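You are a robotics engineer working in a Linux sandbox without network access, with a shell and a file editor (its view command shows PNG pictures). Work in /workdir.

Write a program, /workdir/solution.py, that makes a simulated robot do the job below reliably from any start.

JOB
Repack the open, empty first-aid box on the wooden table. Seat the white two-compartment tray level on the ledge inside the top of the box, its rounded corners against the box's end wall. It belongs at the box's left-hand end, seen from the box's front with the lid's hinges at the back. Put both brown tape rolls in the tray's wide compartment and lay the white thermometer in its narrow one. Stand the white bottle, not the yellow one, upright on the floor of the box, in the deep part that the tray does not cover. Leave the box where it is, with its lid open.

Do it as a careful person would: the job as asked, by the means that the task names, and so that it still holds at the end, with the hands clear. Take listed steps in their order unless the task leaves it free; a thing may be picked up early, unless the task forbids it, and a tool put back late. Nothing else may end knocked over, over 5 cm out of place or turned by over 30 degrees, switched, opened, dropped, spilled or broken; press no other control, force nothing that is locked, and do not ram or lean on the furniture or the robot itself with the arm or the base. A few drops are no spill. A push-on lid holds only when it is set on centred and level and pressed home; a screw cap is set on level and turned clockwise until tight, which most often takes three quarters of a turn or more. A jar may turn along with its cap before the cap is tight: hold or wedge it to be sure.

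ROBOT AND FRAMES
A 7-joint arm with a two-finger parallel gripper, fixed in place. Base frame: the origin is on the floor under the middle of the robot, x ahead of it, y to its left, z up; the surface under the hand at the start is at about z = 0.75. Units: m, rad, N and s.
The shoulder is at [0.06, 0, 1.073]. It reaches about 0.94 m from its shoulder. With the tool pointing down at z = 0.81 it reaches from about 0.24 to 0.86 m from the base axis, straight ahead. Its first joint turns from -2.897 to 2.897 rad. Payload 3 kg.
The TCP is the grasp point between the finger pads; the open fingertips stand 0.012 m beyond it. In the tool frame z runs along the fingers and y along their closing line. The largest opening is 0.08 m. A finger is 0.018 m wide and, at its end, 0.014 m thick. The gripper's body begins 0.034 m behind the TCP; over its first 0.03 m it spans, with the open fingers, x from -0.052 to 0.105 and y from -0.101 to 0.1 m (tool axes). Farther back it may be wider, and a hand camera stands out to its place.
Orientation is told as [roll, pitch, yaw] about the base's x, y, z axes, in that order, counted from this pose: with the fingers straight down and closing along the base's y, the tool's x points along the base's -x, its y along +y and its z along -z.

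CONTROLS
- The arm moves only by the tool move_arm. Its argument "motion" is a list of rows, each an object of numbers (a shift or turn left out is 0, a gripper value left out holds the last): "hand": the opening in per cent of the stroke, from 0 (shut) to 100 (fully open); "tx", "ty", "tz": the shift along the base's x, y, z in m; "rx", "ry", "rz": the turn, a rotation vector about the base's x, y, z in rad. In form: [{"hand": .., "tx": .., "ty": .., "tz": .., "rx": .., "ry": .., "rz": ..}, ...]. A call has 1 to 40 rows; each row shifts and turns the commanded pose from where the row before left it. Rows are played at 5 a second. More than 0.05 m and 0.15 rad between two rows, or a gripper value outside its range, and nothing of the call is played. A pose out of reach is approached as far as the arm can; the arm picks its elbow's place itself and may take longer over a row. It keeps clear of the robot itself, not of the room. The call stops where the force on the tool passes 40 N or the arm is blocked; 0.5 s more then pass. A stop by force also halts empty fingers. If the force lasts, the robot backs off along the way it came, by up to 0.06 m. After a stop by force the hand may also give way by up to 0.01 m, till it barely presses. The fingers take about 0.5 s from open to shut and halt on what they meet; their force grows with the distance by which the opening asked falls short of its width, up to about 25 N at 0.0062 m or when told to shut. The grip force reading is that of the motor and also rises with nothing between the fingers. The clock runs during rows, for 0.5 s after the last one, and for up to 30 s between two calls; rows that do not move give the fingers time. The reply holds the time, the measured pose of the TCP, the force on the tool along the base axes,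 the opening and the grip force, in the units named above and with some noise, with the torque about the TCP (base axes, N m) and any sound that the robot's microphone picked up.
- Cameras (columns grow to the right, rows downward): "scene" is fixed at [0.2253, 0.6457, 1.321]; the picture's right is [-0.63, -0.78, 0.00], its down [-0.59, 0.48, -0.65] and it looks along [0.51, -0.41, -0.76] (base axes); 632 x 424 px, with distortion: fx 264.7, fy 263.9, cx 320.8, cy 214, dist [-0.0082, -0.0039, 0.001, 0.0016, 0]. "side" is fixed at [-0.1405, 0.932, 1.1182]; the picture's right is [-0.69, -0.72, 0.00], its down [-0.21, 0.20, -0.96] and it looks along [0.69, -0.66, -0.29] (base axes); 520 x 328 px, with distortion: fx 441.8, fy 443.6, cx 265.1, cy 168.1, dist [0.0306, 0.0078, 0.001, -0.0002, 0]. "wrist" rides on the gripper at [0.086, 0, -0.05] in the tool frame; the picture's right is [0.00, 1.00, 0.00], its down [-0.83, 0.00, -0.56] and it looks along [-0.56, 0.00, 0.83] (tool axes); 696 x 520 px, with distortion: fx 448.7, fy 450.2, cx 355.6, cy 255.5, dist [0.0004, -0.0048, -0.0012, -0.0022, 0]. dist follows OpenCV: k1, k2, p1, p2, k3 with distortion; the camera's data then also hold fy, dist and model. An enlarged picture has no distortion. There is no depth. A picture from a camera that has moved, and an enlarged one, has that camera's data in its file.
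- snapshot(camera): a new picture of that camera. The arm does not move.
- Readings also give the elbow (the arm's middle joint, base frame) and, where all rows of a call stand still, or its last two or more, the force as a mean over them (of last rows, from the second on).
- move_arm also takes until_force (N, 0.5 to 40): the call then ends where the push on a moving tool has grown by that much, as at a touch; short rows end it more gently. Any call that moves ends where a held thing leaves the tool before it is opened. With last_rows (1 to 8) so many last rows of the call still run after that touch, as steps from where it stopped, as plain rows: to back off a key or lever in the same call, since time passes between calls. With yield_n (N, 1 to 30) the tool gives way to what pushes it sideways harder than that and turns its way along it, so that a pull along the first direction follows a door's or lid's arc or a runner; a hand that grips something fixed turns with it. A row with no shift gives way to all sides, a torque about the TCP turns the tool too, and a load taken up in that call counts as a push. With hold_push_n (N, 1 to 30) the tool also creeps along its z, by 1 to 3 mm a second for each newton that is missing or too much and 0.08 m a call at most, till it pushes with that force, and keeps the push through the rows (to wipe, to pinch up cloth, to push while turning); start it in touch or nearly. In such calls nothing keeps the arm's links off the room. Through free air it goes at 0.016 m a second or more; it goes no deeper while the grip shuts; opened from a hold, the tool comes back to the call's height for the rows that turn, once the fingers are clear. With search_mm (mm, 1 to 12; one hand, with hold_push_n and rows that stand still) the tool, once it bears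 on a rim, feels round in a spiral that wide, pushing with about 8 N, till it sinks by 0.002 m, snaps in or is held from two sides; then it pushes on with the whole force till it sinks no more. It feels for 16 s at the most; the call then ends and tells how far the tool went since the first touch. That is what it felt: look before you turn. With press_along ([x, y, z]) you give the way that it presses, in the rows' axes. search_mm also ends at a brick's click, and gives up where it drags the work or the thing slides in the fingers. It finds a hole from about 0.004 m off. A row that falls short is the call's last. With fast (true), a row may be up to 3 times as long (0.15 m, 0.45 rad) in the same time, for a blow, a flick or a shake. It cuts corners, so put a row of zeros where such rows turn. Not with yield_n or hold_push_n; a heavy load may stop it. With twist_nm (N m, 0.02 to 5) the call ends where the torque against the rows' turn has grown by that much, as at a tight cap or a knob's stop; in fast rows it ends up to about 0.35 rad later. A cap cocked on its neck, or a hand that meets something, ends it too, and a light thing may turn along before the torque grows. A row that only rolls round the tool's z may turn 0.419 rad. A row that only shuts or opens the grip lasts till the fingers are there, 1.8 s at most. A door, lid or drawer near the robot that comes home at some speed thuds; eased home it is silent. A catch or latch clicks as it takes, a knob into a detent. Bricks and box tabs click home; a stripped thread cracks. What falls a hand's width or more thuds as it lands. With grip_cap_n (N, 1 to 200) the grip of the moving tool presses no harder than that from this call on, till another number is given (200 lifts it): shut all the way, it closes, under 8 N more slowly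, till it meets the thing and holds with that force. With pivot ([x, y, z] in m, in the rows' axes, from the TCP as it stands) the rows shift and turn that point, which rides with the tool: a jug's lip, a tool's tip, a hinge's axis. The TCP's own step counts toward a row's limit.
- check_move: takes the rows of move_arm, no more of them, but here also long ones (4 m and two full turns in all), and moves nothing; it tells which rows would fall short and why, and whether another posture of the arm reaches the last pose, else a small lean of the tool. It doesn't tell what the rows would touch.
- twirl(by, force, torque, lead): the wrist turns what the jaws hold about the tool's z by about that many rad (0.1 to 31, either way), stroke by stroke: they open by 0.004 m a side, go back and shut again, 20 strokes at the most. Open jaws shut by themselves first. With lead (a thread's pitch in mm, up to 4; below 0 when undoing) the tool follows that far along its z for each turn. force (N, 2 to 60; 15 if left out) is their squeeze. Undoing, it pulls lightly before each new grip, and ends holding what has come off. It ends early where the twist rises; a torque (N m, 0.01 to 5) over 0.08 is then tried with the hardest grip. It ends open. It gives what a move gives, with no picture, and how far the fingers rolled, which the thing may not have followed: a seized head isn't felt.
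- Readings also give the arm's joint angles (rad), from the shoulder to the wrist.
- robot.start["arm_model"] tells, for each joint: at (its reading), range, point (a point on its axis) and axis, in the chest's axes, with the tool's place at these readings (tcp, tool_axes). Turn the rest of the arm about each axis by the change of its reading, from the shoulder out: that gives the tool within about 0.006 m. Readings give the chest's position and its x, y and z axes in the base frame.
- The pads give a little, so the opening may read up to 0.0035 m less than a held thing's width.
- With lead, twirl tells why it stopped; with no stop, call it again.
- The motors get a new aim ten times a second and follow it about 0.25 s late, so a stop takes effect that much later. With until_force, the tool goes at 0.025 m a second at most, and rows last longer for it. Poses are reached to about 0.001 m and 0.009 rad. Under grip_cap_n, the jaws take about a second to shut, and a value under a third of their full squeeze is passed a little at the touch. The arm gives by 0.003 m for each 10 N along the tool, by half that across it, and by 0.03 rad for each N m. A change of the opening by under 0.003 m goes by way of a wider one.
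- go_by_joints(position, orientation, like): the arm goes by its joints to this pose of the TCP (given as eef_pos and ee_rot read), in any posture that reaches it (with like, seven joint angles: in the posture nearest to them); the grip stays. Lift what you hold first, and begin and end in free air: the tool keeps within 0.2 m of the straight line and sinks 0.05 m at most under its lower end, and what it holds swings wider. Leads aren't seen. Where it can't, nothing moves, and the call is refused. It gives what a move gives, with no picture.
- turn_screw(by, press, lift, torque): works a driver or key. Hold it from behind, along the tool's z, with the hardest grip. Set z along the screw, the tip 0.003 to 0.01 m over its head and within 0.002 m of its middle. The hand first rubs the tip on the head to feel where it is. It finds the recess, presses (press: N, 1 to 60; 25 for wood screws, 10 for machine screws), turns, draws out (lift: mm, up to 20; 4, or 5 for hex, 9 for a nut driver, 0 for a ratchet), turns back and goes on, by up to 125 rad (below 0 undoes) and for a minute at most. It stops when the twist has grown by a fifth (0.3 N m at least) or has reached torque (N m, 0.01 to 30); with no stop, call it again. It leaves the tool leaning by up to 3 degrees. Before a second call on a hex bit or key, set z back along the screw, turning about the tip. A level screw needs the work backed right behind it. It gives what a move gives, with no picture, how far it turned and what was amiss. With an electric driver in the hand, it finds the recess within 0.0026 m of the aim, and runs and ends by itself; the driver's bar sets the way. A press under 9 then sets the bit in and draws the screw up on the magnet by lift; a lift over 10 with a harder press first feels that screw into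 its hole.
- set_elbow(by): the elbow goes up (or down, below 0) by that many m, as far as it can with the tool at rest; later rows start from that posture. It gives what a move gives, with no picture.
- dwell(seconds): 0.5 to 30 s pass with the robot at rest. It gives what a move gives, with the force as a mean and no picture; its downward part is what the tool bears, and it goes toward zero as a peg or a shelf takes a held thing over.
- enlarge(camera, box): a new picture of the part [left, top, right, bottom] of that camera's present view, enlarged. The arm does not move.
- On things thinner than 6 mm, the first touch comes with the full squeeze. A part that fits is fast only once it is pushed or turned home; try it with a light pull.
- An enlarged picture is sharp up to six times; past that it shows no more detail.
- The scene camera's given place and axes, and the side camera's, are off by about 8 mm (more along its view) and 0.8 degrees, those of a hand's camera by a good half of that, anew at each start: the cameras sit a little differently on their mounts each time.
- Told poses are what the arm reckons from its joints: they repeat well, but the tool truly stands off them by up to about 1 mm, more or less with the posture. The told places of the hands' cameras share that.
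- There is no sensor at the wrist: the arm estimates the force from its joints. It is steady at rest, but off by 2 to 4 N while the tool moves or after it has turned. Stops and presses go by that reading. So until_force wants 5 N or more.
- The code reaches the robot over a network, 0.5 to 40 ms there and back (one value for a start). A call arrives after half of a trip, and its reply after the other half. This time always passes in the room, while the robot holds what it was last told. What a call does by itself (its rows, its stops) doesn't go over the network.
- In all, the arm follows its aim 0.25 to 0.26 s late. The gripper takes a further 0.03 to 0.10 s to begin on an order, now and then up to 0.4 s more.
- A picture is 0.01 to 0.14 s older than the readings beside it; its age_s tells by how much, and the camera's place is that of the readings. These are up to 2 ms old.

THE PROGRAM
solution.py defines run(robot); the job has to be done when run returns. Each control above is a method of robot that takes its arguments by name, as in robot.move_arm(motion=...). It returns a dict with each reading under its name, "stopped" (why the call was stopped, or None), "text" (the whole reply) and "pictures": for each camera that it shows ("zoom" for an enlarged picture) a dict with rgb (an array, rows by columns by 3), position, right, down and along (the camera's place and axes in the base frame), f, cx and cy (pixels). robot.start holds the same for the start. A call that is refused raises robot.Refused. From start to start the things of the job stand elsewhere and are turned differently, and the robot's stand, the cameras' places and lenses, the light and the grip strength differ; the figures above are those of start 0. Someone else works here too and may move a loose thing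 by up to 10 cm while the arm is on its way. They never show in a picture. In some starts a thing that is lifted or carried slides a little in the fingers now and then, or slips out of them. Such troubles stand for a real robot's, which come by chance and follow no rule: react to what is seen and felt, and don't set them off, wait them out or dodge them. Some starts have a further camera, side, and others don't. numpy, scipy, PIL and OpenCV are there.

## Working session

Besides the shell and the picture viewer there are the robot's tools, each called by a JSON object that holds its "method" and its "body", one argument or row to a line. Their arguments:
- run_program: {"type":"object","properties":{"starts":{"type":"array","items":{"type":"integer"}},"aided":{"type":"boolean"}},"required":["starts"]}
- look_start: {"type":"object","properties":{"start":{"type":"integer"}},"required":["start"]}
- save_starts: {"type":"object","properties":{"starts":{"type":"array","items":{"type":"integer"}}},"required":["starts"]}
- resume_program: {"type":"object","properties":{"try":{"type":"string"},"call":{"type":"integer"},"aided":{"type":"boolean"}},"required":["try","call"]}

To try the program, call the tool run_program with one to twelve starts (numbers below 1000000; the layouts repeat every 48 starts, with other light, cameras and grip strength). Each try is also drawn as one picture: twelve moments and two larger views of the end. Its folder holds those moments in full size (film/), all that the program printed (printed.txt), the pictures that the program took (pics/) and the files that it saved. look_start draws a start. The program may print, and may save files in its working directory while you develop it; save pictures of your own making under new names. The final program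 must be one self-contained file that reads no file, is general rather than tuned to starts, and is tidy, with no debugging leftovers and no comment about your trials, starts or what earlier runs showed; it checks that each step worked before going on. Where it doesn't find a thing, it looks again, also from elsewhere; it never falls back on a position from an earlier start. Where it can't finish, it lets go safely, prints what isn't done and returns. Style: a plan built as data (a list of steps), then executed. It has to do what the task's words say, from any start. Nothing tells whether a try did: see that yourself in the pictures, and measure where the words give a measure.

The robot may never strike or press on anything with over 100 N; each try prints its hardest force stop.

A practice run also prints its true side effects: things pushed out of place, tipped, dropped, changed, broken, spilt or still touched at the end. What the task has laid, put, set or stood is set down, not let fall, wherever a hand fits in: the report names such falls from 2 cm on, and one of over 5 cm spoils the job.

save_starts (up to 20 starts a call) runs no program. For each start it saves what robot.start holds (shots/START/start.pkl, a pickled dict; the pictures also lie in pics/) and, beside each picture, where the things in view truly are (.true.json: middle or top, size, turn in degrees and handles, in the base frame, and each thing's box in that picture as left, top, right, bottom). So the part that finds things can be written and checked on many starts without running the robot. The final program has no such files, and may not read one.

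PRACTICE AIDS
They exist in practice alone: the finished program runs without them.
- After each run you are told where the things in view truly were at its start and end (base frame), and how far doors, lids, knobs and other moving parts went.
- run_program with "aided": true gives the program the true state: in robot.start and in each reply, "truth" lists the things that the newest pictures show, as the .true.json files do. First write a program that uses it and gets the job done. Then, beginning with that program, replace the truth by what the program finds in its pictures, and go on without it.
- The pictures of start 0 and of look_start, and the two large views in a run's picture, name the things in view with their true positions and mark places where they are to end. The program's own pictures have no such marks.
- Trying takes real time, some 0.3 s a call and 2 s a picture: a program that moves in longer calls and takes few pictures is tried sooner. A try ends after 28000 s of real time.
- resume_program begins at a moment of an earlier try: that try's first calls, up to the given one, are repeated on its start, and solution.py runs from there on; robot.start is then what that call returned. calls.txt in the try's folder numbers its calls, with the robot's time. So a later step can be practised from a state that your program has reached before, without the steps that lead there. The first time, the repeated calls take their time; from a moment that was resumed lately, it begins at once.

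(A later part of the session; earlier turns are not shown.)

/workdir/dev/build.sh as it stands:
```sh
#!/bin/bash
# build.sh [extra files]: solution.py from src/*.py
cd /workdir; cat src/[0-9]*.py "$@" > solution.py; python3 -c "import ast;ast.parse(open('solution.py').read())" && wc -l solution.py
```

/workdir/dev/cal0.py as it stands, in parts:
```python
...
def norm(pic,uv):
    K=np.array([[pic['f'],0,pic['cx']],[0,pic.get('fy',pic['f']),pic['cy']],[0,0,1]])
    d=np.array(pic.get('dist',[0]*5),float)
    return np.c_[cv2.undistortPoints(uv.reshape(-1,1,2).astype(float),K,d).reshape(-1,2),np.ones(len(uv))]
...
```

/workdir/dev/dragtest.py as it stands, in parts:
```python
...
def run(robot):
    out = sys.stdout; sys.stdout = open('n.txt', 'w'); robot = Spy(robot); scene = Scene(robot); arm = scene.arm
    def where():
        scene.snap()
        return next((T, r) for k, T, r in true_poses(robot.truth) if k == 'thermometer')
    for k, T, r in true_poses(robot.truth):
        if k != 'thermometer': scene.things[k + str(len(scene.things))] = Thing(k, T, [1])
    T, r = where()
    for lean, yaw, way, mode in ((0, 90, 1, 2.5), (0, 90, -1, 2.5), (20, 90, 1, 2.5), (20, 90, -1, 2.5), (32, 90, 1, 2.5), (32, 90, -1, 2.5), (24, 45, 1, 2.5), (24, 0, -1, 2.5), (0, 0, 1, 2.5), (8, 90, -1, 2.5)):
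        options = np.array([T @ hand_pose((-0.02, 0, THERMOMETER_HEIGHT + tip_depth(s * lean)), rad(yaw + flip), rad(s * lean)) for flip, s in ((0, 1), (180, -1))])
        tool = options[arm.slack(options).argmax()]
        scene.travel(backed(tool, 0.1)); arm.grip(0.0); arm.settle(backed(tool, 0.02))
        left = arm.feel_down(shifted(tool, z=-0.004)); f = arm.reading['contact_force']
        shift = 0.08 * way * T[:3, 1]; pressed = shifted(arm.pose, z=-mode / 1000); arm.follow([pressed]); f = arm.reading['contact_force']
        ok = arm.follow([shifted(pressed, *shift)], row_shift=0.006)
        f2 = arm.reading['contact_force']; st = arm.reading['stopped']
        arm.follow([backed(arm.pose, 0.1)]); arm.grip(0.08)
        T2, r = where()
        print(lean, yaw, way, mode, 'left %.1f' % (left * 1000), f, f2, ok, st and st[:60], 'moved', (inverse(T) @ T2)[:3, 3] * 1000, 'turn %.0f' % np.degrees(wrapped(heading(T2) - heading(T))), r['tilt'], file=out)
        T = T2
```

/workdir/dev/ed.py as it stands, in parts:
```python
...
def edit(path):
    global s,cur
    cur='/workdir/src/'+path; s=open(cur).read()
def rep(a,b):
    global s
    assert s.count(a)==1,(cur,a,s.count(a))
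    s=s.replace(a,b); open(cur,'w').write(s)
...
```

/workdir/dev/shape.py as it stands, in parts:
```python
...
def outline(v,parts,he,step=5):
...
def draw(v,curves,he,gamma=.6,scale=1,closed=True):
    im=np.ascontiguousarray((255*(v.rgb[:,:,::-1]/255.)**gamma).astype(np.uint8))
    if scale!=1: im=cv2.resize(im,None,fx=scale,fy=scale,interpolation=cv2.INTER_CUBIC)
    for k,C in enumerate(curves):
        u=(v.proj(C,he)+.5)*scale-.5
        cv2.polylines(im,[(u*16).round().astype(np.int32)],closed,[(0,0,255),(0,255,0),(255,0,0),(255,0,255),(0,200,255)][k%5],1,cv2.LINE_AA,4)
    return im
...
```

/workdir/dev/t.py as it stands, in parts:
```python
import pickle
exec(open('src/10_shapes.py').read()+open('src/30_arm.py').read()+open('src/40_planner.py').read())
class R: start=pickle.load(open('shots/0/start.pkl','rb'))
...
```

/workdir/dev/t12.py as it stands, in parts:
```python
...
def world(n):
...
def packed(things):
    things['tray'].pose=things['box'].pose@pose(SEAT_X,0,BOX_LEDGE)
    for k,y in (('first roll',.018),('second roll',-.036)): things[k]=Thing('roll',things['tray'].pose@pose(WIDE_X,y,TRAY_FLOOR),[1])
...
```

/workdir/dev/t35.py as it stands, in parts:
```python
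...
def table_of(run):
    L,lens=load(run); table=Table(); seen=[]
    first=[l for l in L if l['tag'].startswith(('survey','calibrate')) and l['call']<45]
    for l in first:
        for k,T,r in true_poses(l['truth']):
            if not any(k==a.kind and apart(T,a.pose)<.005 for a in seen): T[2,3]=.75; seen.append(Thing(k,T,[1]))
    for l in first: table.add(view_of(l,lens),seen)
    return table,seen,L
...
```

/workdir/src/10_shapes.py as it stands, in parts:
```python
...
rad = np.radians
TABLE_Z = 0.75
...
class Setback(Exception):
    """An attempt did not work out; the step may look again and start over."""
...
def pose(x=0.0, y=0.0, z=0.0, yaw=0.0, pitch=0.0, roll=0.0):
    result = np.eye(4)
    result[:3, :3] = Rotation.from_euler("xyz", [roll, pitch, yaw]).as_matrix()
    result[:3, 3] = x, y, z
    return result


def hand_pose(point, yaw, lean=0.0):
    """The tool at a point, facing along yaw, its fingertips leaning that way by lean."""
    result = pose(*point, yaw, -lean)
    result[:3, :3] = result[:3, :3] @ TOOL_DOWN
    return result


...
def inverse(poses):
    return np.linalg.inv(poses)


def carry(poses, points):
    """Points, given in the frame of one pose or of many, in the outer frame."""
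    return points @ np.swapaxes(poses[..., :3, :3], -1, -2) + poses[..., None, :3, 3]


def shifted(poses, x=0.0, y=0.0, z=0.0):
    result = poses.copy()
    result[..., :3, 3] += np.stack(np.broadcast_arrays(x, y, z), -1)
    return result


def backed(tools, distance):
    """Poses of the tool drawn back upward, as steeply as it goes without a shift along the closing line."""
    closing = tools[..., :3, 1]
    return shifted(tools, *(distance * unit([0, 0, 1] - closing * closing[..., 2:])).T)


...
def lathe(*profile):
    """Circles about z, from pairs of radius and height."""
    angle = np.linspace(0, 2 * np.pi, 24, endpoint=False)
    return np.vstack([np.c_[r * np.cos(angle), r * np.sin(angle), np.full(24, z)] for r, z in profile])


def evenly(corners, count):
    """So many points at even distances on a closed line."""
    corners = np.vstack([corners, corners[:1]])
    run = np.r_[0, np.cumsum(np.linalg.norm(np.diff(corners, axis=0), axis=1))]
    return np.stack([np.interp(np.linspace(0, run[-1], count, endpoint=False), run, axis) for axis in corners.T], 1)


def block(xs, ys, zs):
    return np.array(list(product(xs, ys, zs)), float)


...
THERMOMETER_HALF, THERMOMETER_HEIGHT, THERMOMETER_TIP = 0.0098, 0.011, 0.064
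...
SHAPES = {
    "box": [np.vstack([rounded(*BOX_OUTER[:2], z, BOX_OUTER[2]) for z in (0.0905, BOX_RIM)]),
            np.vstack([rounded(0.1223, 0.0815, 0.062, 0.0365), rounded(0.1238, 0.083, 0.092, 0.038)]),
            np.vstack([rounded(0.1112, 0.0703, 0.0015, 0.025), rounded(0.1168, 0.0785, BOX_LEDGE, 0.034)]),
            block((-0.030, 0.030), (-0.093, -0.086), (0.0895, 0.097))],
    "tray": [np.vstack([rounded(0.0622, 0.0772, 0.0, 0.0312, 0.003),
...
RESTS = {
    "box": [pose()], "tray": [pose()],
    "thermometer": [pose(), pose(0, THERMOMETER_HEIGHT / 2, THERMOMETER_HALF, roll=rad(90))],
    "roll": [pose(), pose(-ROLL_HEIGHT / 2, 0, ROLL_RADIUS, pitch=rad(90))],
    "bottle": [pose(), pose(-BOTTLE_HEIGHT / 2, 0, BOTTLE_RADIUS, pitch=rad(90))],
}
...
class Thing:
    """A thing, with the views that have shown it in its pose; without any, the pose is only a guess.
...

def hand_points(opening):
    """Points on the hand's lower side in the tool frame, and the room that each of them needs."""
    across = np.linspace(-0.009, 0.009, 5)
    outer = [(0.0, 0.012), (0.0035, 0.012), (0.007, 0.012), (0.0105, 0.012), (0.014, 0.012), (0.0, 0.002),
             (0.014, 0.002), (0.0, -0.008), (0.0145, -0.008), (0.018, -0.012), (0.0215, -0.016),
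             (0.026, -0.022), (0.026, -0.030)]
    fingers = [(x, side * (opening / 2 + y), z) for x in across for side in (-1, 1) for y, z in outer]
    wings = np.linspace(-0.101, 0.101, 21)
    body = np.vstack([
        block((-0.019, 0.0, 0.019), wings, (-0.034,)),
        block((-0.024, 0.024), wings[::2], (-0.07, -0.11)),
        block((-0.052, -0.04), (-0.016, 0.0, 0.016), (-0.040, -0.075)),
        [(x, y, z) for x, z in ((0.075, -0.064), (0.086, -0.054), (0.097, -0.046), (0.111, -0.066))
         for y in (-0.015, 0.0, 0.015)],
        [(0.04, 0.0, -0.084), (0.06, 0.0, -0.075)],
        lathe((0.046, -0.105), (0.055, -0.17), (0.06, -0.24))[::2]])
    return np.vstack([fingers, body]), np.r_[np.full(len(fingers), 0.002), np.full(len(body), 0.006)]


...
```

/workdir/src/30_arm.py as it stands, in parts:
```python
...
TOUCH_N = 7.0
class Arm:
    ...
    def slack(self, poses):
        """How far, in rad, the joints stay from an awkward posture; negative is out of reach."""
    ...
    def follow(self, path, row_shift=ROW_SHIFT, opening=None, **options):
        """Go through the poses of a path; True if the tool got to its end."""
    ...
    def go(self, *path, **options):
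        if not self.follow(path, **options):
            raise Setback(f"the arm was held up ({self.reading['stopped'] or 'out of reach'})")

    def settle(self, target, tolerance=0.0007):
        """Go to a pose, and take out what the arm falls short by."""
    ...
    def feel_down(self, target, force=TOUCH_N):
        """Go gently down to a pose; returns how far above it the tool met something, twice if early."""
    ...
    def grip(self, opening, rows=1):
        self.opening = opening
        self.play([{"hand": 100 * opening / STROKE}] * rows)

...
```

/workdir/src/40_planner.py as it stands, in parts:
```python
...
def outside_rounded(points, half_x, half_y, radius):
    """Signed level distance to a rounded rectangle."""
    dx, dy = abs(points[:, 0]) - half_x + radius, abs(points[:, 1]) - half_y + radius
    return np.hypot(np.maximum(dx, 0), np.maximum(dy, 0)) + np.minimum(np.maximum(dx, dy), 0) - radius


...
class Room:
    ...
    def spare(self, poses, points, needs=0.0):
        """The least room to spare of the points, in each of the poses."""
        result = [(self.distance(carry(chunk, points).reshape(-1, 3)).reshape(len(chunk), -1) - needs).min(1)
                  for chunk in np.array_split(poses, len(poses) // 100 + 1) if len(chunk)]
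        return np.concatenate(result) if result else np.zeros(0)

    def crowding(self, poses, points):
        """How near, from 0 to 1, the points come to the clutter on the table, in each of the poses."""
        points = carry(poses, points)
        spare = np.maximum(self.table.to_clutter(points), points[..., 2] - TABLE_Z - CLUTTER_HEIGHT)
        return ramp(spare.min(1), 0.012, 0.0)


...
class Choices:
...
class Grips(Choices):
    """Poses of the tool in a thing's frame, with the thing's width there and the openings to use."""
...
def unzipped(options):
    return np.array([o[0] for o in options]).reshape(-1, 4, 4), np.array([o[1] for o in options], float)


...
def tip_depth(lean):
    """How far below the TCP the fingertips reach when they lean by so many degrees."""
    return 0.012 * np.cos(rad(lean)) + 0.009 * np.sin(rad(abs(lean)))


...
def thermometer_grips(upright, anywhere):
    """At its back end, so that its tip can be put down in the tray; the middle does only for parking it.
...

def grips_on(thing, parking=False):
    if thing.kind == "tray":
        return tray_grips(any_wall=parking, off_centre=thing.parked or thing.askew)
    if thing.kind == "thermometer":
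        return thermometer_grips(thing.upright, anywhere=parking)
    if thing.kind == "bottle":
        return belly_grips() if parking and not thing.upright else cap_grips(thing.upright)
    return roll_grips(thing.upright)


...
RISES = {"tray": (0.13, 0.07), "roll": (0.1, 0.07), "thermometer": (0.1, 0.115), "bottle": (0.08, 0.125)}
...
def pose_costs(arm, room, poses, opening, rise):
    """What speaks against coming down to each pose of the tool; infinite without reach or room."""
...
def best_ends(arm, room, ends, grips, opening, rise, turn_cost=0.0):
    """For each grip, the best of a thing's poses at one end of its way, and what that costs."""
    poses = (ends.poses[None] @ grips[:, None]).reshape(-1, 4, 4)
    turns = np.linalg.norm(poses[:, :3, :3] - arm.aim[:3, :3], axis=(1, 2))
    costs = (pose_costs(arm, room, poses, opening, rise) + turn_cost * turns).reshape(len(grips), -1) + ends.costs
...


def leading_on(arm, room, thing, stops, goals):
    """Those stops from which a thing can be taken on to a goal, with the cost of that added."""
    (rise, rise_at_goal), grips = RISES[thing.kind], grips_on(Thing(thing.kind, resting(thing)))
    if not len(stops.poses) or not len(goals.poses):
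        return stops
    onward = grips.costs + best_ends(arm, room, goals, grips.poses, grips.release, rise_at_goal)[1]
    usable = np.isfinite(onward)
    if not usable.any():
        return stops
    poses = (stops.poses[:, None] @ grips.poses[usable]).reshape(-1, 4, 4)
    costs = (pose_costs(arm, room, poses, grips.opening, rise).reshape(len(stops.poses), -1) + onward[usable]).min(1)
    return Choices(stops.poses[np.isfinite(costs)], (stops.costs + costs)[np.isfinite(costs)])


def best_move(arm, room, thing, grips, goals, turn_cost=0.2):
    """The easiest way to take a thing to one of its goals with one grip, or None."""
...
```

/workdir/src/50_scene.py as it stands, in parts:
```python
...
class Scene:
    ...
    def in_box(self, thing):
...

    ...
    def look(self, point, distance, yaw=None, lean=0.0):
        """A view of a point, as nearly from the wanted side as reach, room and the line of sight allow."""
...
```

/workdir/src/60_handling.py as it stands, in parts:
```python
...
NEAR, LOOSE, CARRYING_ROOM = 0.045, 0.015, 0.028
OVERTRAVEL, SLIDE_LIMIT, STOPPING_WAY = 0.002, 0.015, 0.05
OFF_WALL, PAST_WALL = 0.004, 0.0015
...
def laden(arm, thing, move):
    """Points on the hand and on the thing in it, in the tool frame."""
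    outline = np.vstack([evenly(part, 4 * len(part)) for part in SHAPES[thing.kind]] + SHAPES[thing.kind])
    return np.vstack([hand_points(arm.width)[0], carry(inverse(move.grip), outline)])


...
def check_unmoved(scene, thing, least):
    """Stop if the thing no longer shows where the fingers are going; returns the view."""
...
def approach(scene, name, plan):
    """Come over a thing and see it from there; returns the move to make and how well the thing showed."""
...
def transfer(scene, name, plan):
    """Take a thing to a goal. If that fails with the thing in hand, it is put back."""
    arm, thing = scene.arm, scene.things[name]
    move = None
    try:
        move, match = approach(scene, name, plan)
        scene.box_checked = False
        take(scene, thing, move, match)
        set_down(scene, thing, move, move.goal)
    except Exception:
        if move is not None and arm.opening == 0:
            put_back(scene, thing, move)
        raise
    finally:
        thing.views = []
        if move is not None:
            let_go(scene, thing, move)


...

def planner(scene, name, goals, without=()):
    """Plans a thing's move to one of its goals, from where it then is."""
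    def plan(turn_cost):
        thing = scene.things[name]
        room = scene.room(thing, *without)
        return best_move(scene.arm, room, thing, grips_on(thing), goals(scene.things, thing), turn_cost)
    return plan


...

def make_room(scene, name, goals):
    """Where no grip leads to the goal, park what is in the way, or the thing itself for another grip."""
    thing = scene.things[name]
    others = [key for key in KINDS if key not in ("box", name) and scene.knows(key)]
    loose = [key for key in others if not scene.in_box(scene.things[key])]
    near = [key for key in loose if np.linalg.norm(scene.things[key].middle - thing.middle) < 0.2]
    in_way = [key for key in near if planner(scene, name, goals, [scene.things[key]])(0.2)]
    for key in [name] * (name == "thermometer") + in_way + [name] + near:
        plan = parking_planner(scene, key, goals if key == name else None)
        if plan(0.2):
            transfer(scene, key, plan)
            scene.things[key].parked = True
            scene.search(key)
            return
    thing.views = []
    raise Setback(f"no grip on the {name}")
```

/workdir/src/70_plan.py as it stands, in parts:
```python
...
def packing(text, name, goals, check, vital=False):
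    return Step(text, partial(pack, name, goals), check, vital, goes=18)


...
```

{"method": "run_program", "body": {
  "starts": [15,72],
  "aided": true
}}

```text
start 15: the program crashed; ended at 37 s after 27 calls; force stops 0; side effects: none; picture: runs/035_start15/film.png
truly, at the start (base frame, m): lift-out tray middle [0.48, 0.205, 0.766], turned -75.0 degrees; first-aid box ledge top [0.777, 0.244, 0.814], turned -89.0 degrees; plaster tape roll middle [0.577, 0.447, 0.762], turned 155.0 degrees; wide tray well top [0.475, 0.224, 0.753], turned -75.0 degrees; plaster tape roll middle [0.261, 0.336, 0.762], turned 19.0 degrees; digital thermometer middle [0.426, 0.466, 0.755], turned 159.0 degrees; narrow tray well top [0.49, 0.166, 0.753], turned -75.0 degrees; alcohol bottle middle [0.25, 0.205, 0.806], turned -77.0 degrees; bottle cap middle [0.25, 0.205, 0.857], turned -77.0 degrees; long wrapped bandage middle [0.516, 0.034, 0.762]; torn foil wrapper middle [0.612, -0.019, 0.753], its own corners [[0.592, 0.052, 0.75], [0.531, -0.009, 0.762], [0.636, -0.099, 0.77], [0.684, -0.028, 0.759]], 100% lying open
truly, at the end (base frame, m): lift-out tray middle [0.48, 0.205, 0.766], turned -75.0 degrees; first-aid box ledge top [0.777, 0.244, 0.814], turned -89.0 degrees; plaster tape roll middle [0.577, 0.447, 0.762], turned 155.0 degrees; wide tray well top [0.475, 0.224, 0.753], turned -75.0 degrees; plaster tape roll middle [0.261, 0.336, 0.762], turned 19.0 degrees; digital thermometer middle [0.568, 0.575, 0.755], turned 115.0 degrees; narrow tray well top [0.49, 0.166, 0.753], turned -75.0 degrees; alcohol bottle middle [0.25, 0.205, 0.806], turned -77.0 degrees; thermometer button middle [0.591, 0.526, 0.762], slid to -0.0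 (shut 0.0, open 0.001); long gauze roll middle [0.668, 0.39, 0.763]; short gauze roll middle [0.702, 0.343, 0.764]; first-aid box middle [0.78, 0.189, 0.802], turned -89.0 degrees
truly, parts that move: thermometer button slides from 0 (shut) to 1 (open) mm: -0 at the start, -0 to -0 on the way, -0 at the end
0 90 1 2.5 left 0.2 [0.1, 0.9, 0.1] [0.1, -1.0, -0.7] True None moved [ -47.7 -101.8    0. ] turn -43 0
0 90 -1 2.5 left 4.9 [-3.9, -2.4, 5.0] [-2.0, -1.3, 7.9] True None moved [  1.1 -68.4   0. ] turn -1 0
Traceback (most recent call last):
  File "solution.py", line 1823, in run
    scene.travel(backed(tool, 0.1)); arm.grip(0.0); arm.settle(backed(tool, 0.02))
    ~~~~~~~~~~~~^^^^^^^^^^^^^^^^^^^
  File "solution.py", line 1253, in travel
    self.arm.go(*route(self.arm, self.room(), end, hand_points(STROKE)[0]), opening=STROKE)
    ~~~~~~~~~~~^^^^^^^^^^^^^^^^^^^^^^^^^^^^^^^^^^^^^^^^^^^^^^^^^^^^^^^^^^^^^^^^^^^^^^^^^^^^
  File "solution.py", line 329, in go
    raise Setback(f"the arm was held up ({self.reading['stopped'] or 'out of reach'})")
<run_path>.Setback: the arm was held up (out of reach)

start 72: the program ran to its end; ended at 162 s after 132 calls; force stops 2, the hardest at 40 N; side effects: none; picture: runs/035_start72/film.png
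truly, at the start (base frame, m): lift-out tray middle [0.524, 0.302, 0.766], turned -156.0 degrees; first-aid box ledge top [0.777, 0.344, 0.814], turned -89.0 degrees; plaster tape roll middle [0.491, 0.73, 0.762], turned -145.0 degrees; wide tray well top [0.542, 0.31, 0.753], turned -156.0 degrees; plaster tape roll middle [0.209, 0.371, 0.762], turned 1.0 degrees; digital thermometer middle [0.391, 0.528, 0.755], turned -85.0 degrees; narrow tray well top [0.488, 0.286, 0.753], turned -156.0 degrees; alcohol bottle middle [0.321, 0.292, 0.806], turned -150.0 degrees; long wrapped bandage middle [0.517, 0.134, 0.762]; bottle cap middle [0.321, 0.292, 0.857], turned -150.0 degrees; paper scrap middle [0.578, 0.017, 0.754], its own corners [[0.557, 0.011, 0.75], [0.589, -0.002, 0.75], [0.593, 0.02, 0.755], [0.568, 0.036, 0.75]], 100% lying open; torn foil wrapper middle [0.612, 0.081, 0.753], its own corners [[0.592, 0.151, 0.75], [0.531, 0.091, 0.762], [0.636, 0.001, 0.77], [0.684, 0.072, 0.759]], 100% lying open; clear case lid middle [0.559, -0.098, 0.778], turned to -0.0 degrees (shut 0.0, open 95.0); torn paper sleeve middle [0.641, 0.114, 0.754], its own corners [[0.612, 0.138, 0.754], [0.63, 0.082, 0.759], [0.674, 0.092, 0.765], [0.654, 0.148, 0.76]], 100% lying open; iodine swab sachet middle [0.57, -0.081, 0.758]; alcohol swab sachet middle [0.575, -0.075, 0.756]
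truly, at the end (base frame, m): lift-out tray middle [0.524, 0.302, 0.766], turned -156.0 degrees; first-aid box ledge top [0.777, 0.344, 0.814], turned -89.0 degrees; plaster tape roll middle [0.491, 0.73, 0.762], turned -145.0 degrees; wide tray well top [0.542, 0.31, 0.753], turned -156.0 degrees; plaster tape roll middle [0.209, 0.371, 0.762], turned 1.0 degrees; digital thermometer middle [0.43, 0.551, 0.76], turned -81.0 degrees; narrow tray well top [0.488, 0.286, 0.753], turned -156.0 degrees; alcohol bottle middle [0.321, 0.292, 0.806], turned -150.0 degrees; thermometer button middle [0.415, 0.603, 0.76], slid to -0.0 (shut 0.0, open 0.001); bottle cap middle [0.321, 0.292, 0.857], turned -150.0 degrees; long gauze roll middle [0.669, 0.49, 0.763]; short gauze roll middle [0.702, 0.442, 0.764]
truly, parts that move: clear case lid turns from 0 (shut) to 95 (open) degrees: -0 at the start, -0 to -0 on the way, -0 at the end; thermometer button slides from 0 (shut) to 1 (open) mm: -0 at the start, -0 to -0 on the way, -0 at the end
0 90 1 2.5 left 4.7 [-0.4, -1.5, 2.0] [-2.2, 2.1, 5.5] True None moved [-1.3 65.4  0. ] turn 2 0
0 90 -1 2.5 left 4.8 [-0.6, -1.1, 3.7] [1.9, -2.2, 8.6] True None moved [ -3.  -65.1   0. ] turn 2 0
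20 90 1 2.5 left 4.8 [0.1, 0.1, 6.1] [1.7, -0.8, 1.5] False stopped in row 9: the force on the tool passed its limit at  moved [-3.4 36.   0. ] turn -1 0
20 90 -1 2.5 left 4.6 [0.8, -1.6, 4.8] [-0.9, -0.2, 0.4] True None moved [ -1.5 -32.1   0. ] turn 2 0
32 90 1 2.5 left 4.8 [-0.6, -1.9, 7.0] [-2.0, 1.7, 8.3] True None moved [-0.4 78.3  0. ] turn 0 0
32 90 -1 2.5 left 4.8 [-2.4, -0.9, 5.8] [1.5, 1.1, 6.4] True None moved [  0.4 -78.3   0. ] turn 0 0
24 45 1 2.5 left 4.8 [2.9, -1.8, 4.0] [-0.9, -0.1, 7.0] True None moved [-1.7 76.5  0. ] turn 2 0
24 0 -1 2.5 left 4.7 [-0.2, -1.2, 5.0] [0.8, -1.8, 7.8] True None moved [  0.1 -76.7   0. ] turn 1 0
0 0 1 2.5 left 4.8 [0.5, -1.1, 6.2] [2.1, -0.8, 2.9] False stopped in row 14: the force on the tool passed its limit at moved [-5.7 59.8  0. ] turn -3 0
8 90 -1 2.5 left 4.8 [1.2, -1.7, 5.6] [2.4, -0.1, -0.4] True None moved [ -0.7 -21.2   5. ] turn -1 90
```

```bash
cd /workdir/dev && python3 - <<'PYEOF'
import ed
ed.edit('40_planner.py')
ed.rep('''def grips_on(thing, parking=False):''','''def thermometer_presses(upright):
    """With the shut hand, at any yaw, leaning so far that the edge of its pads bears on the thermometer's top."""
    top = THERMOMETER_HEIGHT if upright else 2 * THERMOMETER_HALF
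    options = [(inverse(RESTS["thermometer"][not upright]) @ hand_pose((x, 0, top + tip_depth(lean)), yaw, rad(lean)),
                50 * abs(x + 0.02) + abs(lean) / 16)
               for x, yaw, lean in product((-0.035, -0.02, -0.005), rad(np.arange(0, 360, 15)), (-40, -32, 32, 40))]
    return Grips(*unzipped(options), 0.0, 0.0, 0.0)


def grips_on(thing, parking=False):''')
ed.rep('''def leading_on(arm, room, thing, stops, goals):''','''def drawing_goals(arm, room, thing):
    """Places, a short and free way over the table from a thing, at which the hand has room to grip it."""
    shifts, grips = lathe(*[(radius, 0.0) for radius in (0.045, 0.07, 0.09)])[::2], grips_on(thing, parking=True)
    points = outline(thing.kind)
    halfway, stops = (shifted(np.repeat(thing.pose[None], len(shifts), 0), *share * shifts.T) for share in (0.5, 1))
    free = (room.spare(stops, points) > 0.015) & (room.spare(halfway, points) > room.spare(thing.pose[None], points))
    halfway, stops, shifts = halfway[free], stops[free], shifts[free]
    costs = pose_costs(arm, room, (stops[:, None] @ grips.poses).reshape(-1, 4, 4), grips.opening, RISES[thing.kind][0])
    costs = ((costs.reshape(len(stops), len(grips.costs)) + grips.costs).min(1) + 20 * np.linalg.norm(shifts, axis=1)
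             + 6 * room.crowding(halfway, points) + 6 * room.crowding(stops, points))
    return Choices(stops[np.isfinite(costs)], costs[np.isfinite(costs)])


def leading_on(arm, room, thing, stops, goals):''')
ed.edit('10_shapes.py')
ed.rep('''def hand_points(opening):''','''def outline(kind):
    """Points all over a thing, in its own frame."""
    return np.vstack([evenly(part, 4 * len(part)) for part in SHAPES[kind]] + SHAPES[kind])


def hand_points(opening):''')
ed.edit('60_handling.py')
ed.rep('''    outline = np.vstack([evenly(part, 4 * len(part)) for part in SHAPES[thing.kind]] + SHAPES[thing.kind])
    return np.vstack([hand_points(arm.width)[0], carry(inverse(move.grip), outline)])''','''    return np.vstack([hand_points(arm.width)[0], carry(inverse(move.grip), outline(thing.kind))])''')
ed.rep('''OVERTRAVEL, SLIDE_LIMIT, STOPPING_WAY = 0.002, 0.015, 0.05''','''OVERTRAVEL, PRESS_DEPTH, SLIDE_LIMIT, STOPPING_WAY = 0.002, 0.0025, 0.015, 0.05''')
ed.rep('''def planner(scene, name, goals, without=()):''','''def draw(scene, name, plan):
    """Press the shut fingertips lightly on a thing, and draw it over the table."""
    arm, thing = scene.arm, scene.things[name]
    try:
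        move, match = approach(scene, name, plan)
        touch = move.start @ move.grip
        arm.settle(backed(touch, NEAR))
        check_unmoved(scene, thing, 0.6 * match)
        arm.grip(0.0)
        if abs(arm.feel_down(shifted(touch, z=-0.004)) - 0.004) < 0.003:
            arm.go(shifted(arm.pose, z=-PRESS_DEPTH))
            way = move.goal[:3, 3] - move.start[:3, 3]
            arm.follow([shifted(arm.aim, *way)], row_shift=0.005, until_force=2 * TOUCH_N)
        thing.pose = shifted(thing.pose, *arm.pose[:2, 3] - touch[:2, 3])
        arm.follow([backed(arm.pose, RISES[thing.kind][0])], row_shift=0.02)
    finally:
        thing.views = []


def planner(scene, name, goals, without=()):''')
ed.rep('''def make_room(scene, name, goals):
    """Where no grip leads to the goal, park what is in the way, or the thing itself for another grip."""''','''def drawing_planner(scene, name):
    """Plans how to draw the thermometer out of a place where the hand has no room to grip it."""
    def plan(turn_cost):
        arm, thing = scene.arm, scene.things[name]
        room = scene.room(thing)
        stops = drawing_goals(arm, room, thing)
        return best_move(arm, room, thing, thermometer_presses(thing.upright), stops, turn_cost)
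    return plan


def make_room(scene, name, goals):
    """Where no grip leads to the goal, park what is in the way, or move the thing itself for another grip."""''')
ed.rep('''    thing.views = []
    raise Setback(f"no grip on the {name}")''','''    if name == "thermometer" and not scene.in_box(thing) and drawing_planner(scene, name)(0.2):
        draw(scene, name, drawing_planner(scene, name))
        return
    thing.views = []
    raise Setback(f"no grip on the {name}")''')
ed.edit('70_plan.py')
ed.rep("vital, goes=18)","vital, goes=40)")
PYEOF
cd /workdir; awk 'length>120{print FILENAME": "FNR}' src/*.py; grep -n "outline" src/*.py | grep -v '"""\|#'
cat > dev/t41.py <<'PYEOF'
from lib import *
from t12 import world, packed
from t35 import table_of
import multiprocessing as mp
arm,things=world(22); packed(things); T=table_of('033_start22')[0]
def job(a):
    x,y=a; box=things['box']; out=[]
    room=Room([things[k] for k in('box','tray','first roll','second roll')],T)
    for yaw in range(0,360,45):
        th=Thing('thermometer',box.pose@pose(x,y,0,rad(yaw+5)),[1])
        if outside_rounded(carry(inverse(box.pose),th.points),.112,.071,.025).min()<0: continue
        G=thermometer_grips(True,True)
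        if np.isfinite(best_ends(arm,room,Choices(th.pose[None],np.zeros(1)),G.poses,G.opening,.1)[1]).any(): out.append('g'); continue
        t0=time.time(); m=best_move(arm,room,th,thermometer_presses(True),drawing_goals(arm,room,th)); out.append('d' if m else '-')
    return ''.join(out)
if __name__=='__main__':
    xs=np.arange(-.18,.181,.06); ys=np.array([-.16,-.13,-.11,-.095,-.083,-.05,0])
    with mp.Pool(2) as p: r=np.array(p.map(job,[(x,y) for y in ys for x in xs])).reshape(len(ys),-1)
    print('x',xs*100)
    for y,row in zip(ys,r): print('%5.1f'%(y*100),' '.join('%8s'%v for v in row))
PYEOF
cd dev; time python3 t41.py
```

```text
src/10_shapes.py:3:Things are found with the wrist camera by their colours and outlines, and the camera's seat on
src/10_shapes.py:208:def outline(kind):
src/40_planner.py:407:    points = outline(thing.kind)
src/45_vision.py:161:    Against the wood, the change of hue marks the outline. Where white stands against white
src/60_handling.py:18:    return np.vstack([hand_points(arm.width)[0], carry(inverse(move.grip), outline(thing.kind))])
x [-18. -12.  -6.   0.   6.  12.  18.]
-16.0 gggggggg ggggdggd dgggdggd dgggd-g- dgggd-g- dggggdgg gggggggg
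-13.0 gggdgggg gggddddd   dgdddd   -g----   -gg--- dggggddd gggggdgg
-11.0 gggdggdg   ggdddd      dd-       --       --    ddggd gdgggddg
 -9.5 gggddgdg   dgd--d       --       --       --    -dggd gdgggddg
 -8.3 gggddgdg    dd--d        -        -       --    --dg- gdgggddg
 -5.0 ggdddgdd        -                                   - gdgggddg
  0.0 dgdd----                                              dddgdd--
real	0m29.962s
user	0m58.289s
sys	0m0.247s
```

```bash
cd /workdir/dev && cat > t42.py <<'PYEOF'
from t41 import *
box=things['box']; room=Room([things[k] for k in('box','tray','first roll','second roll')],T)
for x,y,yaw in ((0,-.13,5),(0.06,-.11,5),(0,-.095,5)):
    th=Thing('thermometer',box.pose@pose(x,y,0,rad(yaw)),[1]); t0=time.time(); S=drawing_goals(arm,room,th); P=thermometer_presses(True)
    print(th.middle,len(S.poses),(S.poses[:,:2,3]-th.pose[:2,3])*100,time.time()-t0)
    ps=th.pose@P.poses; pts,needs=hand_points(0.)
    sp=room.spare(ps,pts,needs); sl=arm.slack(ps); sl2=arm.slack(backed(ps,.1)); low=(ps[:,2,:3]@pts.T+ps[:,2,3:]-needs).min(1)+.001-TABLE_Z
    c=pose_costs(arm,room,ps,0.,.1)
    for k in np.flatnonzero(sp>0)[:14]: print('  ',k,ps[k,:3,2].round(2),ps[k,:3,0].round(2),'sp %.3f sl %.2f %.2f low %.3f c %.1f'%(sp[k],sl[k],sl2[k],low[k],c[k]))
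PYEOF
python3 t42.py | cut -c1-130 | head -60
```

```text
[0.6 0.2 0.8] 7 [[-6.1  3.5]
 [-7.   0. ]
 [ 0.   9. ]
 [-4.5  7.8]
 [-7.8  4.5]
 [-9.   0. ]
 [-7.8 -4.5]] 0.1614372730255127
   18 [ 0.5 -0.2 -0.8] [-0.8  0.3 -0.5] sp 0.009 sl -0.14 0.15 low 0.009 c inf
   19 [ 0.6 -0.3 -0.8] [-0.7  0.3 -0.6] sp 0.017 sl -0.38 -0.12 low -0.006 c inf
   22 [ 0.5 -0.1 -0.8] [-0.8  0.1 -0.5] sp 0.011 sl -0.47 0.01 low 0.009 c inf
   23 [ 0.6 -0.1 -0.8] [-0.8  0.1 -0.6] sp 0.019 sl -0.59 -0.33 low -0.006 c inf
   26 [ 0.5  0.1 -0.8] [-0.8 -0.1 -0.5] sp 0.009 sl -1.10 -0.87 low 0.009 c inf
   27 [ 0.6  0.1 -0.8] [-0.8 -0.1 -0.6] sp 0.018 sl -0.98 -1.07 low -0.006 c inf
   30 [ 0.5  0.2 -0.8] [-0.8 -0.3 -0.5] sp 0.006 sl -1.20 -1.20 low 0.009 c inf
   31 [ 0.6  0.2 -0.8] [-0.7 -0.3 -0.6] sp 0.011 sl -1.20 -1.20 low -0.006 c inf
   64 [ 0.6 -0.3 -0.8] [ 0.7 -0.3  0.6] sp 0.017 sl -0.25 -0.02 low 0.010 c inf
   65 [ 0.5 -0.2 -0.8] [ 0.8 -0.3  0.5] sp 0.011 sl -0.02 0.19 low 0.010 c inf
   68 [ 0.6 -0.1 -0.8] [ 0.8 -0.1  0.6] sp 0.018 sl -0.59 -0.33 low 0.010 c inf
   69 [ 0.5 -0.1 -0.8] [ 0.8 -0.1  0.5] sp 0.012 sl -0.47 0.01 low 0.010 c inf
   72 [ 0.6  0.1 -0.8] [0.8 0.1 0.6] sp 0.018 sl -0.98 -1.07 low 0.010 c inf
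   73 [ 0.5  0.1 -0.8] [0.8 0.1 0.5] sp 0.012 sl -1.10 -0.87 low 0.010 c inf
[0.7 0.1 0.8] 1 [[-9.  0.]] 0.12981343269348145
   68 [ 0.6 -0.1 -0.8] [ 0.8 -0.1  0.6] sp 0.000 sl -0.73 -0.58 low 0.010 c inf
   69 [ 0.5 -0.1 -0.8] [ 0.8 -0.1  0.5] sp 0.001 sl -0.80 -0.29 low 0.010 c inf
   72 [ 0.6  0.1 -0.8] [0.8 0.1 0.6] sp 0.002 sl -1.13 -1.17 low 0.010 c inf
   73 [ 0.5  0.1 -0.8] [0.8 0.1 0.5] sp 0.003 sl -1.17 -1.06 low 0.010 c inf
   168 [ 0.6  0.1 -0.8] [0.8 0.1 0.6] sp 0.002 sl -1.15 -1.18 low 0.010 c inf
   169 [ 0.5  0.1 -0.8] [0.8 0.1 0.5] sp 0.003 sl -1.18 -1.10 low 0.010 c inf
   172 [ 0.6  0.2 -0.8] [0.7 0.3 0.6] sp 0.003 sl -1.15 -1.19 low 0.010 c inf
   173 [ 0.5  0.2 -0.8] [0.8 0.3 0.5] sp 0.000 sl -1.18 -1.10 low 0.010 c inf
   219 [ 0.6  0.1 -0.8] [-0.8 -0.1 -0.6] sp 0.001 sl -1.17 -1.19 low -0.006 c inf
   260 [ 0.6 -0.1 -0.8] [ 0.8 -0.1  0.6] sp 0.004 sl -0.81 -0.76 low 0.010 c inf
   264 [ 0.6  0.1 -0.8] [0.8 0.1 0.6] sp 0.005 sl -1.17 -1.19 low 0.010 c inf
   265 [ 0.5  0.1 -0.8] [0.8 0.1 0.5] sp 0.005 sl -1.19 -1.13 low 0.010 c inf
   268 [ 0.6  0.2 -0.8] [0.7 0.3 0.6] sp 0.002 sl -1.12 -1.18 low 0.010 c inf
   269 [ 0.5  0.2 -0.8] [0.8 0.3 0.5] sp 0.002 sl -1.17 -1.07 low 0.010 c inf
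[0.7 0.2 0.8] 1 [[-4.5  7.8]] 0.13024091720581055
```

```bash
cd /workdir && python3 - <<'PYEOF'
s=open('dev/dragtest.py').read()
i=s.index("    for lean, yaw, way, mode in"); j=s.index("        tool = options")
s=s[:i]+"""    for lean, yaw, way, mode in ((6, 90, -1, 2), (-6, 90, 1, 2), (12, 90, -1, 2), (-12, 90, 1, 2), (18, 90, -1, 2), (-18, 90, 1, 2), (12, 90, -1, 1), (-12, 90, 1, 1), (12, 90, -1, 3.5), (-12, 90, 1, 3.5), (12, 45, -1, 2), (-12, 45, 1, 2)):
        options = np.array([hand_pose((0, 0, 0), rad(yaw + flip), rad(s * lean)) for flip, s in ((0, 1), (180, -1))])
        edges = carry(options, block((-0.009, 0.009), (0,), (0.012,))); edges = edges[np.arange(2), edges[..., 2].argmin(1)]
        options = T @ shifted(options, *([-0.02, -0.002 * way, THERMOMETER_HEIGHT] - edges).T)
"""+s[j:]
s=s.replace("0.08 * way","0.06 * way").replace("row_shift=0.006)","row_shift=0.005, until_force=14)").replace("    T, r = where()\n    for","    T, r = where(); scene.look(r['centre'] + np.zeros(3), .3); T, r = where()\n    for")
open('dev/dragtest.py','w').write(s)
PYEOF
dev/build.sh dev/dragtest.py
```

```text
1891 solution.py
```

{"method": "run_program", "body": {
  "starts": [72,1],
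  "aided": true
}}

```text
start 72: the program ran to its end; ended at 182 s after 149 calls; force stops 0; side effects: none; picture: runs/036_start72/film.png
truly, at the start (base frame, m): lift-out tray middle [0.524, 0.302, 0.766], turned -156.0 degrees; first-aid box ledge top [0.777, 0.344, 0.814], turned -89.0 degrees; plaster tape roll middle [0.491, 0.73, 0.762], turned -145.0 degrees; wide tray well top [0.542, 0.31, 0.753], turned -156.0 degrees; plaster tape roll middle [0.209, 0.371, 0.762], turned 1.0 degrees; digital thermometer middle [0.391, 0.528, 0.755], turned -85.0 degrees; narrow tray well top [0.488, 0.286, 0.753], turned -156.0 degrees; alcohol bottle middle [0.321, 0.292, 0.806], turned -150.0 degrees; long wrapped bandage middle [0.517, 0.134, 0.762]; bottle cap middle [0.321, 0.292, 0.857], turned -150.0 degrees; paper scrap middle [0.578, 0.017, 0.754], its own corners [[0.557, 0.011, 0.75], [0.589, -0.002, 0.75], [0.593, 0.02, 0.755], [0.568, 0.036, 0.75]], 100% lying open; torn foil wrapper middle [0.612, 0.081, 0.753], its own corners [[0.592, 0.151, 0.75], [0.531, 0.091, 0.762], [0.636, 0.001, 0.77], [0.684, 0.072, 0.759]], 100% lying open; clear case lid middle [0.559, -0.098, 0.778], turned to -0.0 degrees (shut 0.0, open 95.0); torn paper sleeve middle [0.641, 0.114, 0.754], its own corners [[0.612, 0.138, 0.754], [0.63, 0.082, 0.759], [0.674, 0.092, 0.765], [0.654, 0.148, 0.76]], 100% lying open; iodine swab sachet middle [0.57, -0.081, 0.758]; alcohol swab sachet middle [0.575, -0.075, 0.756]
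truly, at the end (base frame, m): lift-out tray middle [0.524, 0.302, 0.766], turned -156.0 degrees; first-aid box ledge top [0.777, 0.344, 0.814], turned -89.0 degrees; plaster tape roll middle [0.491, 0.73, 0.762], turned -145.0 degrees; wide tray well top [0.542, 0.31, 0.753], turned -156.0 degrees; plaster tape roll middle [0.209, 0.371, 0.762], turned 1.0 degrees; digital thermometer middle [0.358, 0.537, 0.755], turned -81.0 degrees; narrow tray well top [0.488, 0.286, 0.753], turned -156.0 degrees; alcohol bottle middle [0.321, 0.292, 0.806], turned -150.0 degrees; thermometer button middle [0.35, 0.59, 0.762], slid to -0.0 (shut 0.0, open 0.001); bottle cap middle [0.321, 0.292, 0.857], turned -150.0 degrees; long gauze roll middle [0.669, 0.49, 0.763]; short gauze roll middle [0.702, 0.442, 0.764]
truly, parts that move: clear case lid turns from 0 (shut) to 95 (open) degrees: -0 at the start, -0 to -0 on the way, -0 at the end; thermometer button slides from 0 (shut) to 1 (open) mm: -0 at the start, -0 to -0 on the way, -0 at the end
6 90 -1 2 left 4.7 [-0.6, -0.9, 4.0] [1.5, -0.2, 7.8] True None moved [ -2. -57.   0.] turn 0 0
-6 90 1 2 left 4.9 [1.2, 0.5, 5.6] [-2.2, -1.5, 4.6] True None moved [-1.4 52.3  0. ] turn 2 0
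12 90 -1 2 left 5.0 [-2.2, -2.1, 5.6] [3.0, 0.0, 2.5] True None moved [ -0.2 -59.4   0. ] turn 0 0
-12 90 1 2 left 4.6 [-1.2, -1.3, 5.3] [-1.2, 0.8, 6.1] True None moved [-0.9 58.5  0. ] turn 0 0
18 90 -1 2 left 4.8 [0.6, 0.9, 5.9] [-1.4, 0.6, 3.0] True None moved [  0.9 -58.5   0. ] turn 0 0
-18 90 1 2 left 4.8 [0.6, -0.1, 5.6] [-1.5, 0.2, 4.2] True None moved [-1.  57.6  0. ] turn 0 0
12 90 -1 1 left 4.9 [-0.5, -0.5, 1.4] [0.4, -0.4, 2.5] True None moved [ -0.4 -52.3   0. ] turn 1 0
-12 90 1 1 left 4.8 [-1.8, 0.7, 3.6] [0.9, 1.4, -0.8] True None moved [-1.2 27.4  0. ] turn -1 0
12 90 -1 3.5 left 4.9 [-2.2, -1.5, 6.8] [2.2, 0.7, 7.0] True None moved [ -1.  -57.3   0. ] turn 2 0
-12 90 1 3.5 left 4.6 [-2.1, 0.0, 6.5] [-2.5, -1.9, 12.2] True None moved [-1.1 56.9  0. ] turn -2 0
12 45 -1 2 left 4.9 [-0.6, -1.6, 2.9] [0.7, 2.6, 6.2] True None moved [ -0.1 -58.4   0. ] turn 1 0
-12 45 1 2 left 4.6 [-0.4, -1.4, 3.1] [-2.0, 1.6, 4.7] True None moved [-0.8 58.7  0. ] turn 1 0

start 1: the program crashed; ended at 118 s after 96 calls; force stops 4, the hardest at 40 N; side effects: alcohol bottle tipped; thermometer on the floor; picture: runs/036_start1/film.png
truly, at the start (base frame, m): lift-out tray middle [0.523, 0.245, 0.766], turned -44.0 degrees; first-aid box ledge top [0.777, 0.294, 0.814], turned -89.0 degrees; plaster tape roll middle [0.499, 0.427, 0.762], turned 34.0 degrees; wide tray well top [0.509, 0.259, 0.753], turned -44.0 degrees; plaster tape roll middle [0.36, 0.623, 0.762], turned -75.0 degrees; digital thermometer middle [0.312, 0.412, 0.755], turned -79.0 degrees; narrow tray well top [0.552, 0.217, 0.753], turned -44.0 degrees; alcohol bottle middle [0.231, 0.319, 0.806], turned 126.0 degrees; bottle cap middle [0.231, 0.319, 0.857], turned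 126.0 degrees; long wrapped bandage middle [0.516, 0.084, 0.762]; paper scrap middle [0.578, -0.033, 0.754], its own corners [[0.557, -0.039, 0.75], [0.589, -0.052, 0.75], [0.593, -0.03, 0.755], [0.568, -0.014, 0.75]], 100% lying open; torn foil wrapper middle [0.612, 0.031, 0.753], its own corners [[0.592, 0.102, 0.75], [0.531, 0.041, 0.762], [0.636, -0.049, 0.77], [0.684, 0.022, 0.759]], 100% lying open; torn paper sleeve middle [0.641, 0.064, 0.754], its own corners [[0.612, 0.088, 0.754], [0.63, 0.032, 0.759], [0.674, 0.042, 0.765], [0.654, 0.098, 0.76]], 100% lying open
truly, at the end (base frame, m): lift-out tray middle [0.523, 0.245, 0.766], turned -44.0 degrees; first-aid box ledge top [0.777, 0.294, 0.814], turned -89.0 degrees; plaster tape roll middle [0.499, 0.427, 0.762], turned 34.0 degrees; wide tray well top [0.509, 0.259, 0.753], turned -44.0 degrees; plaster tape roll middle [0.36, 0.623, 0.762], turned -75.0 degrees; digital thermometer middle [-0.3, 0.532, 0.005], turned 172.0 degrees; narrow tray well top [0.552, 0.217, 0.753], turned -44.0 degrees; alcohol bottle middle [-0.206, 0.447, 0.021], turned -113.0 degrees; bottle cap middle [-0.253, 0.467, 0.022], turned -113.0 degrees; thermometer button middle [-0.247, 0.525, 0.012], slid to -0.0 (shut 0.0, open 0.001)
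truly, parts that move: thermometer button slides from 0 (shut) to 1 (open) mm: -0 at the start, -0 to -0 on the way, -0 at the end
6 90 -1 2 left 4.5 [-0.9, 0.7, 5.7] [-1.3, -0.7, 3.1] False stopped in row 13: the force on the tool changed by as much  moved [ -0.5 -49.8   0. ] turn 0 0
-6 90 1 2 left 4.4 [0.2, -1.0, 5.0] [1.0, 0.5, 0.8] False stopped in row 3: the force on the tool passed its limit at  moved [-0.2  4.1  0. ] turn 0 0
12 90 -1 2 left 4.3 [-2.0, -0.4, 4.8] [3.6, 1.8, 6.4] True None moved [  0.3 -56.1   0. ] turn 0 0
-12 90 1 2 left 4.5 [-2.8, -2.9, 5.6] [0.9, -1.1, 2.1] False stopped in row 12: the force on the tool passed its limit at moved [-2.2 51.4  0. ] turn 2 0
18 90 -1 2 left 4.6 [0.2, -0.8, 6.4] [3.4, 1.1, 6.2] True None moved [ -0.8 -52.2   0. ] turn 1 0
-18 90 1 2 left 4.6 [-0.9, -2.3, 7.0] [-0.9, 0.3, -1.0] False stopped in row 2: the force on the tool passed its limit at  moved [-0.5  2.2  0. ] turn 0 0
12 90 -1 1 left 4.5 [0.4, 2.0, 1.9] [1.6, 0.3, -0.6] True None moved [-257.  -464.6 -750. ] turn -112 0
Traceback (most recent call last):
  File "solution.py", line 1883, in run
    scene.travel(backed(tool, 0.1)); arm.grip(0.0); arm.settle(backed(tool, 0.02))
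    ~~~~~~~~~~~~^^^^^^^^^^^^^^^^^^^
  File "solution.py", line 1280, in travel
    self.arm.go(*route(self.arm, self.room(), end, hand_points(STROKE)[0]), opening=STROKE)
    ~~~~~~~~~~~^^^^^^^^^^^^^^^^^^^^^^^^^^^^^^^^^^^^^^^^^^^^^^^^^^^^^^^^^^^^^^^^^^^^^^^^^^^^
  File "solution.py", line 334, in go
    raise Setback(f"the arm was held up ({self.reading['stopped'] or 'out of reach'})")
<run_path>.Setback: the arm was held up (out of reach)
```

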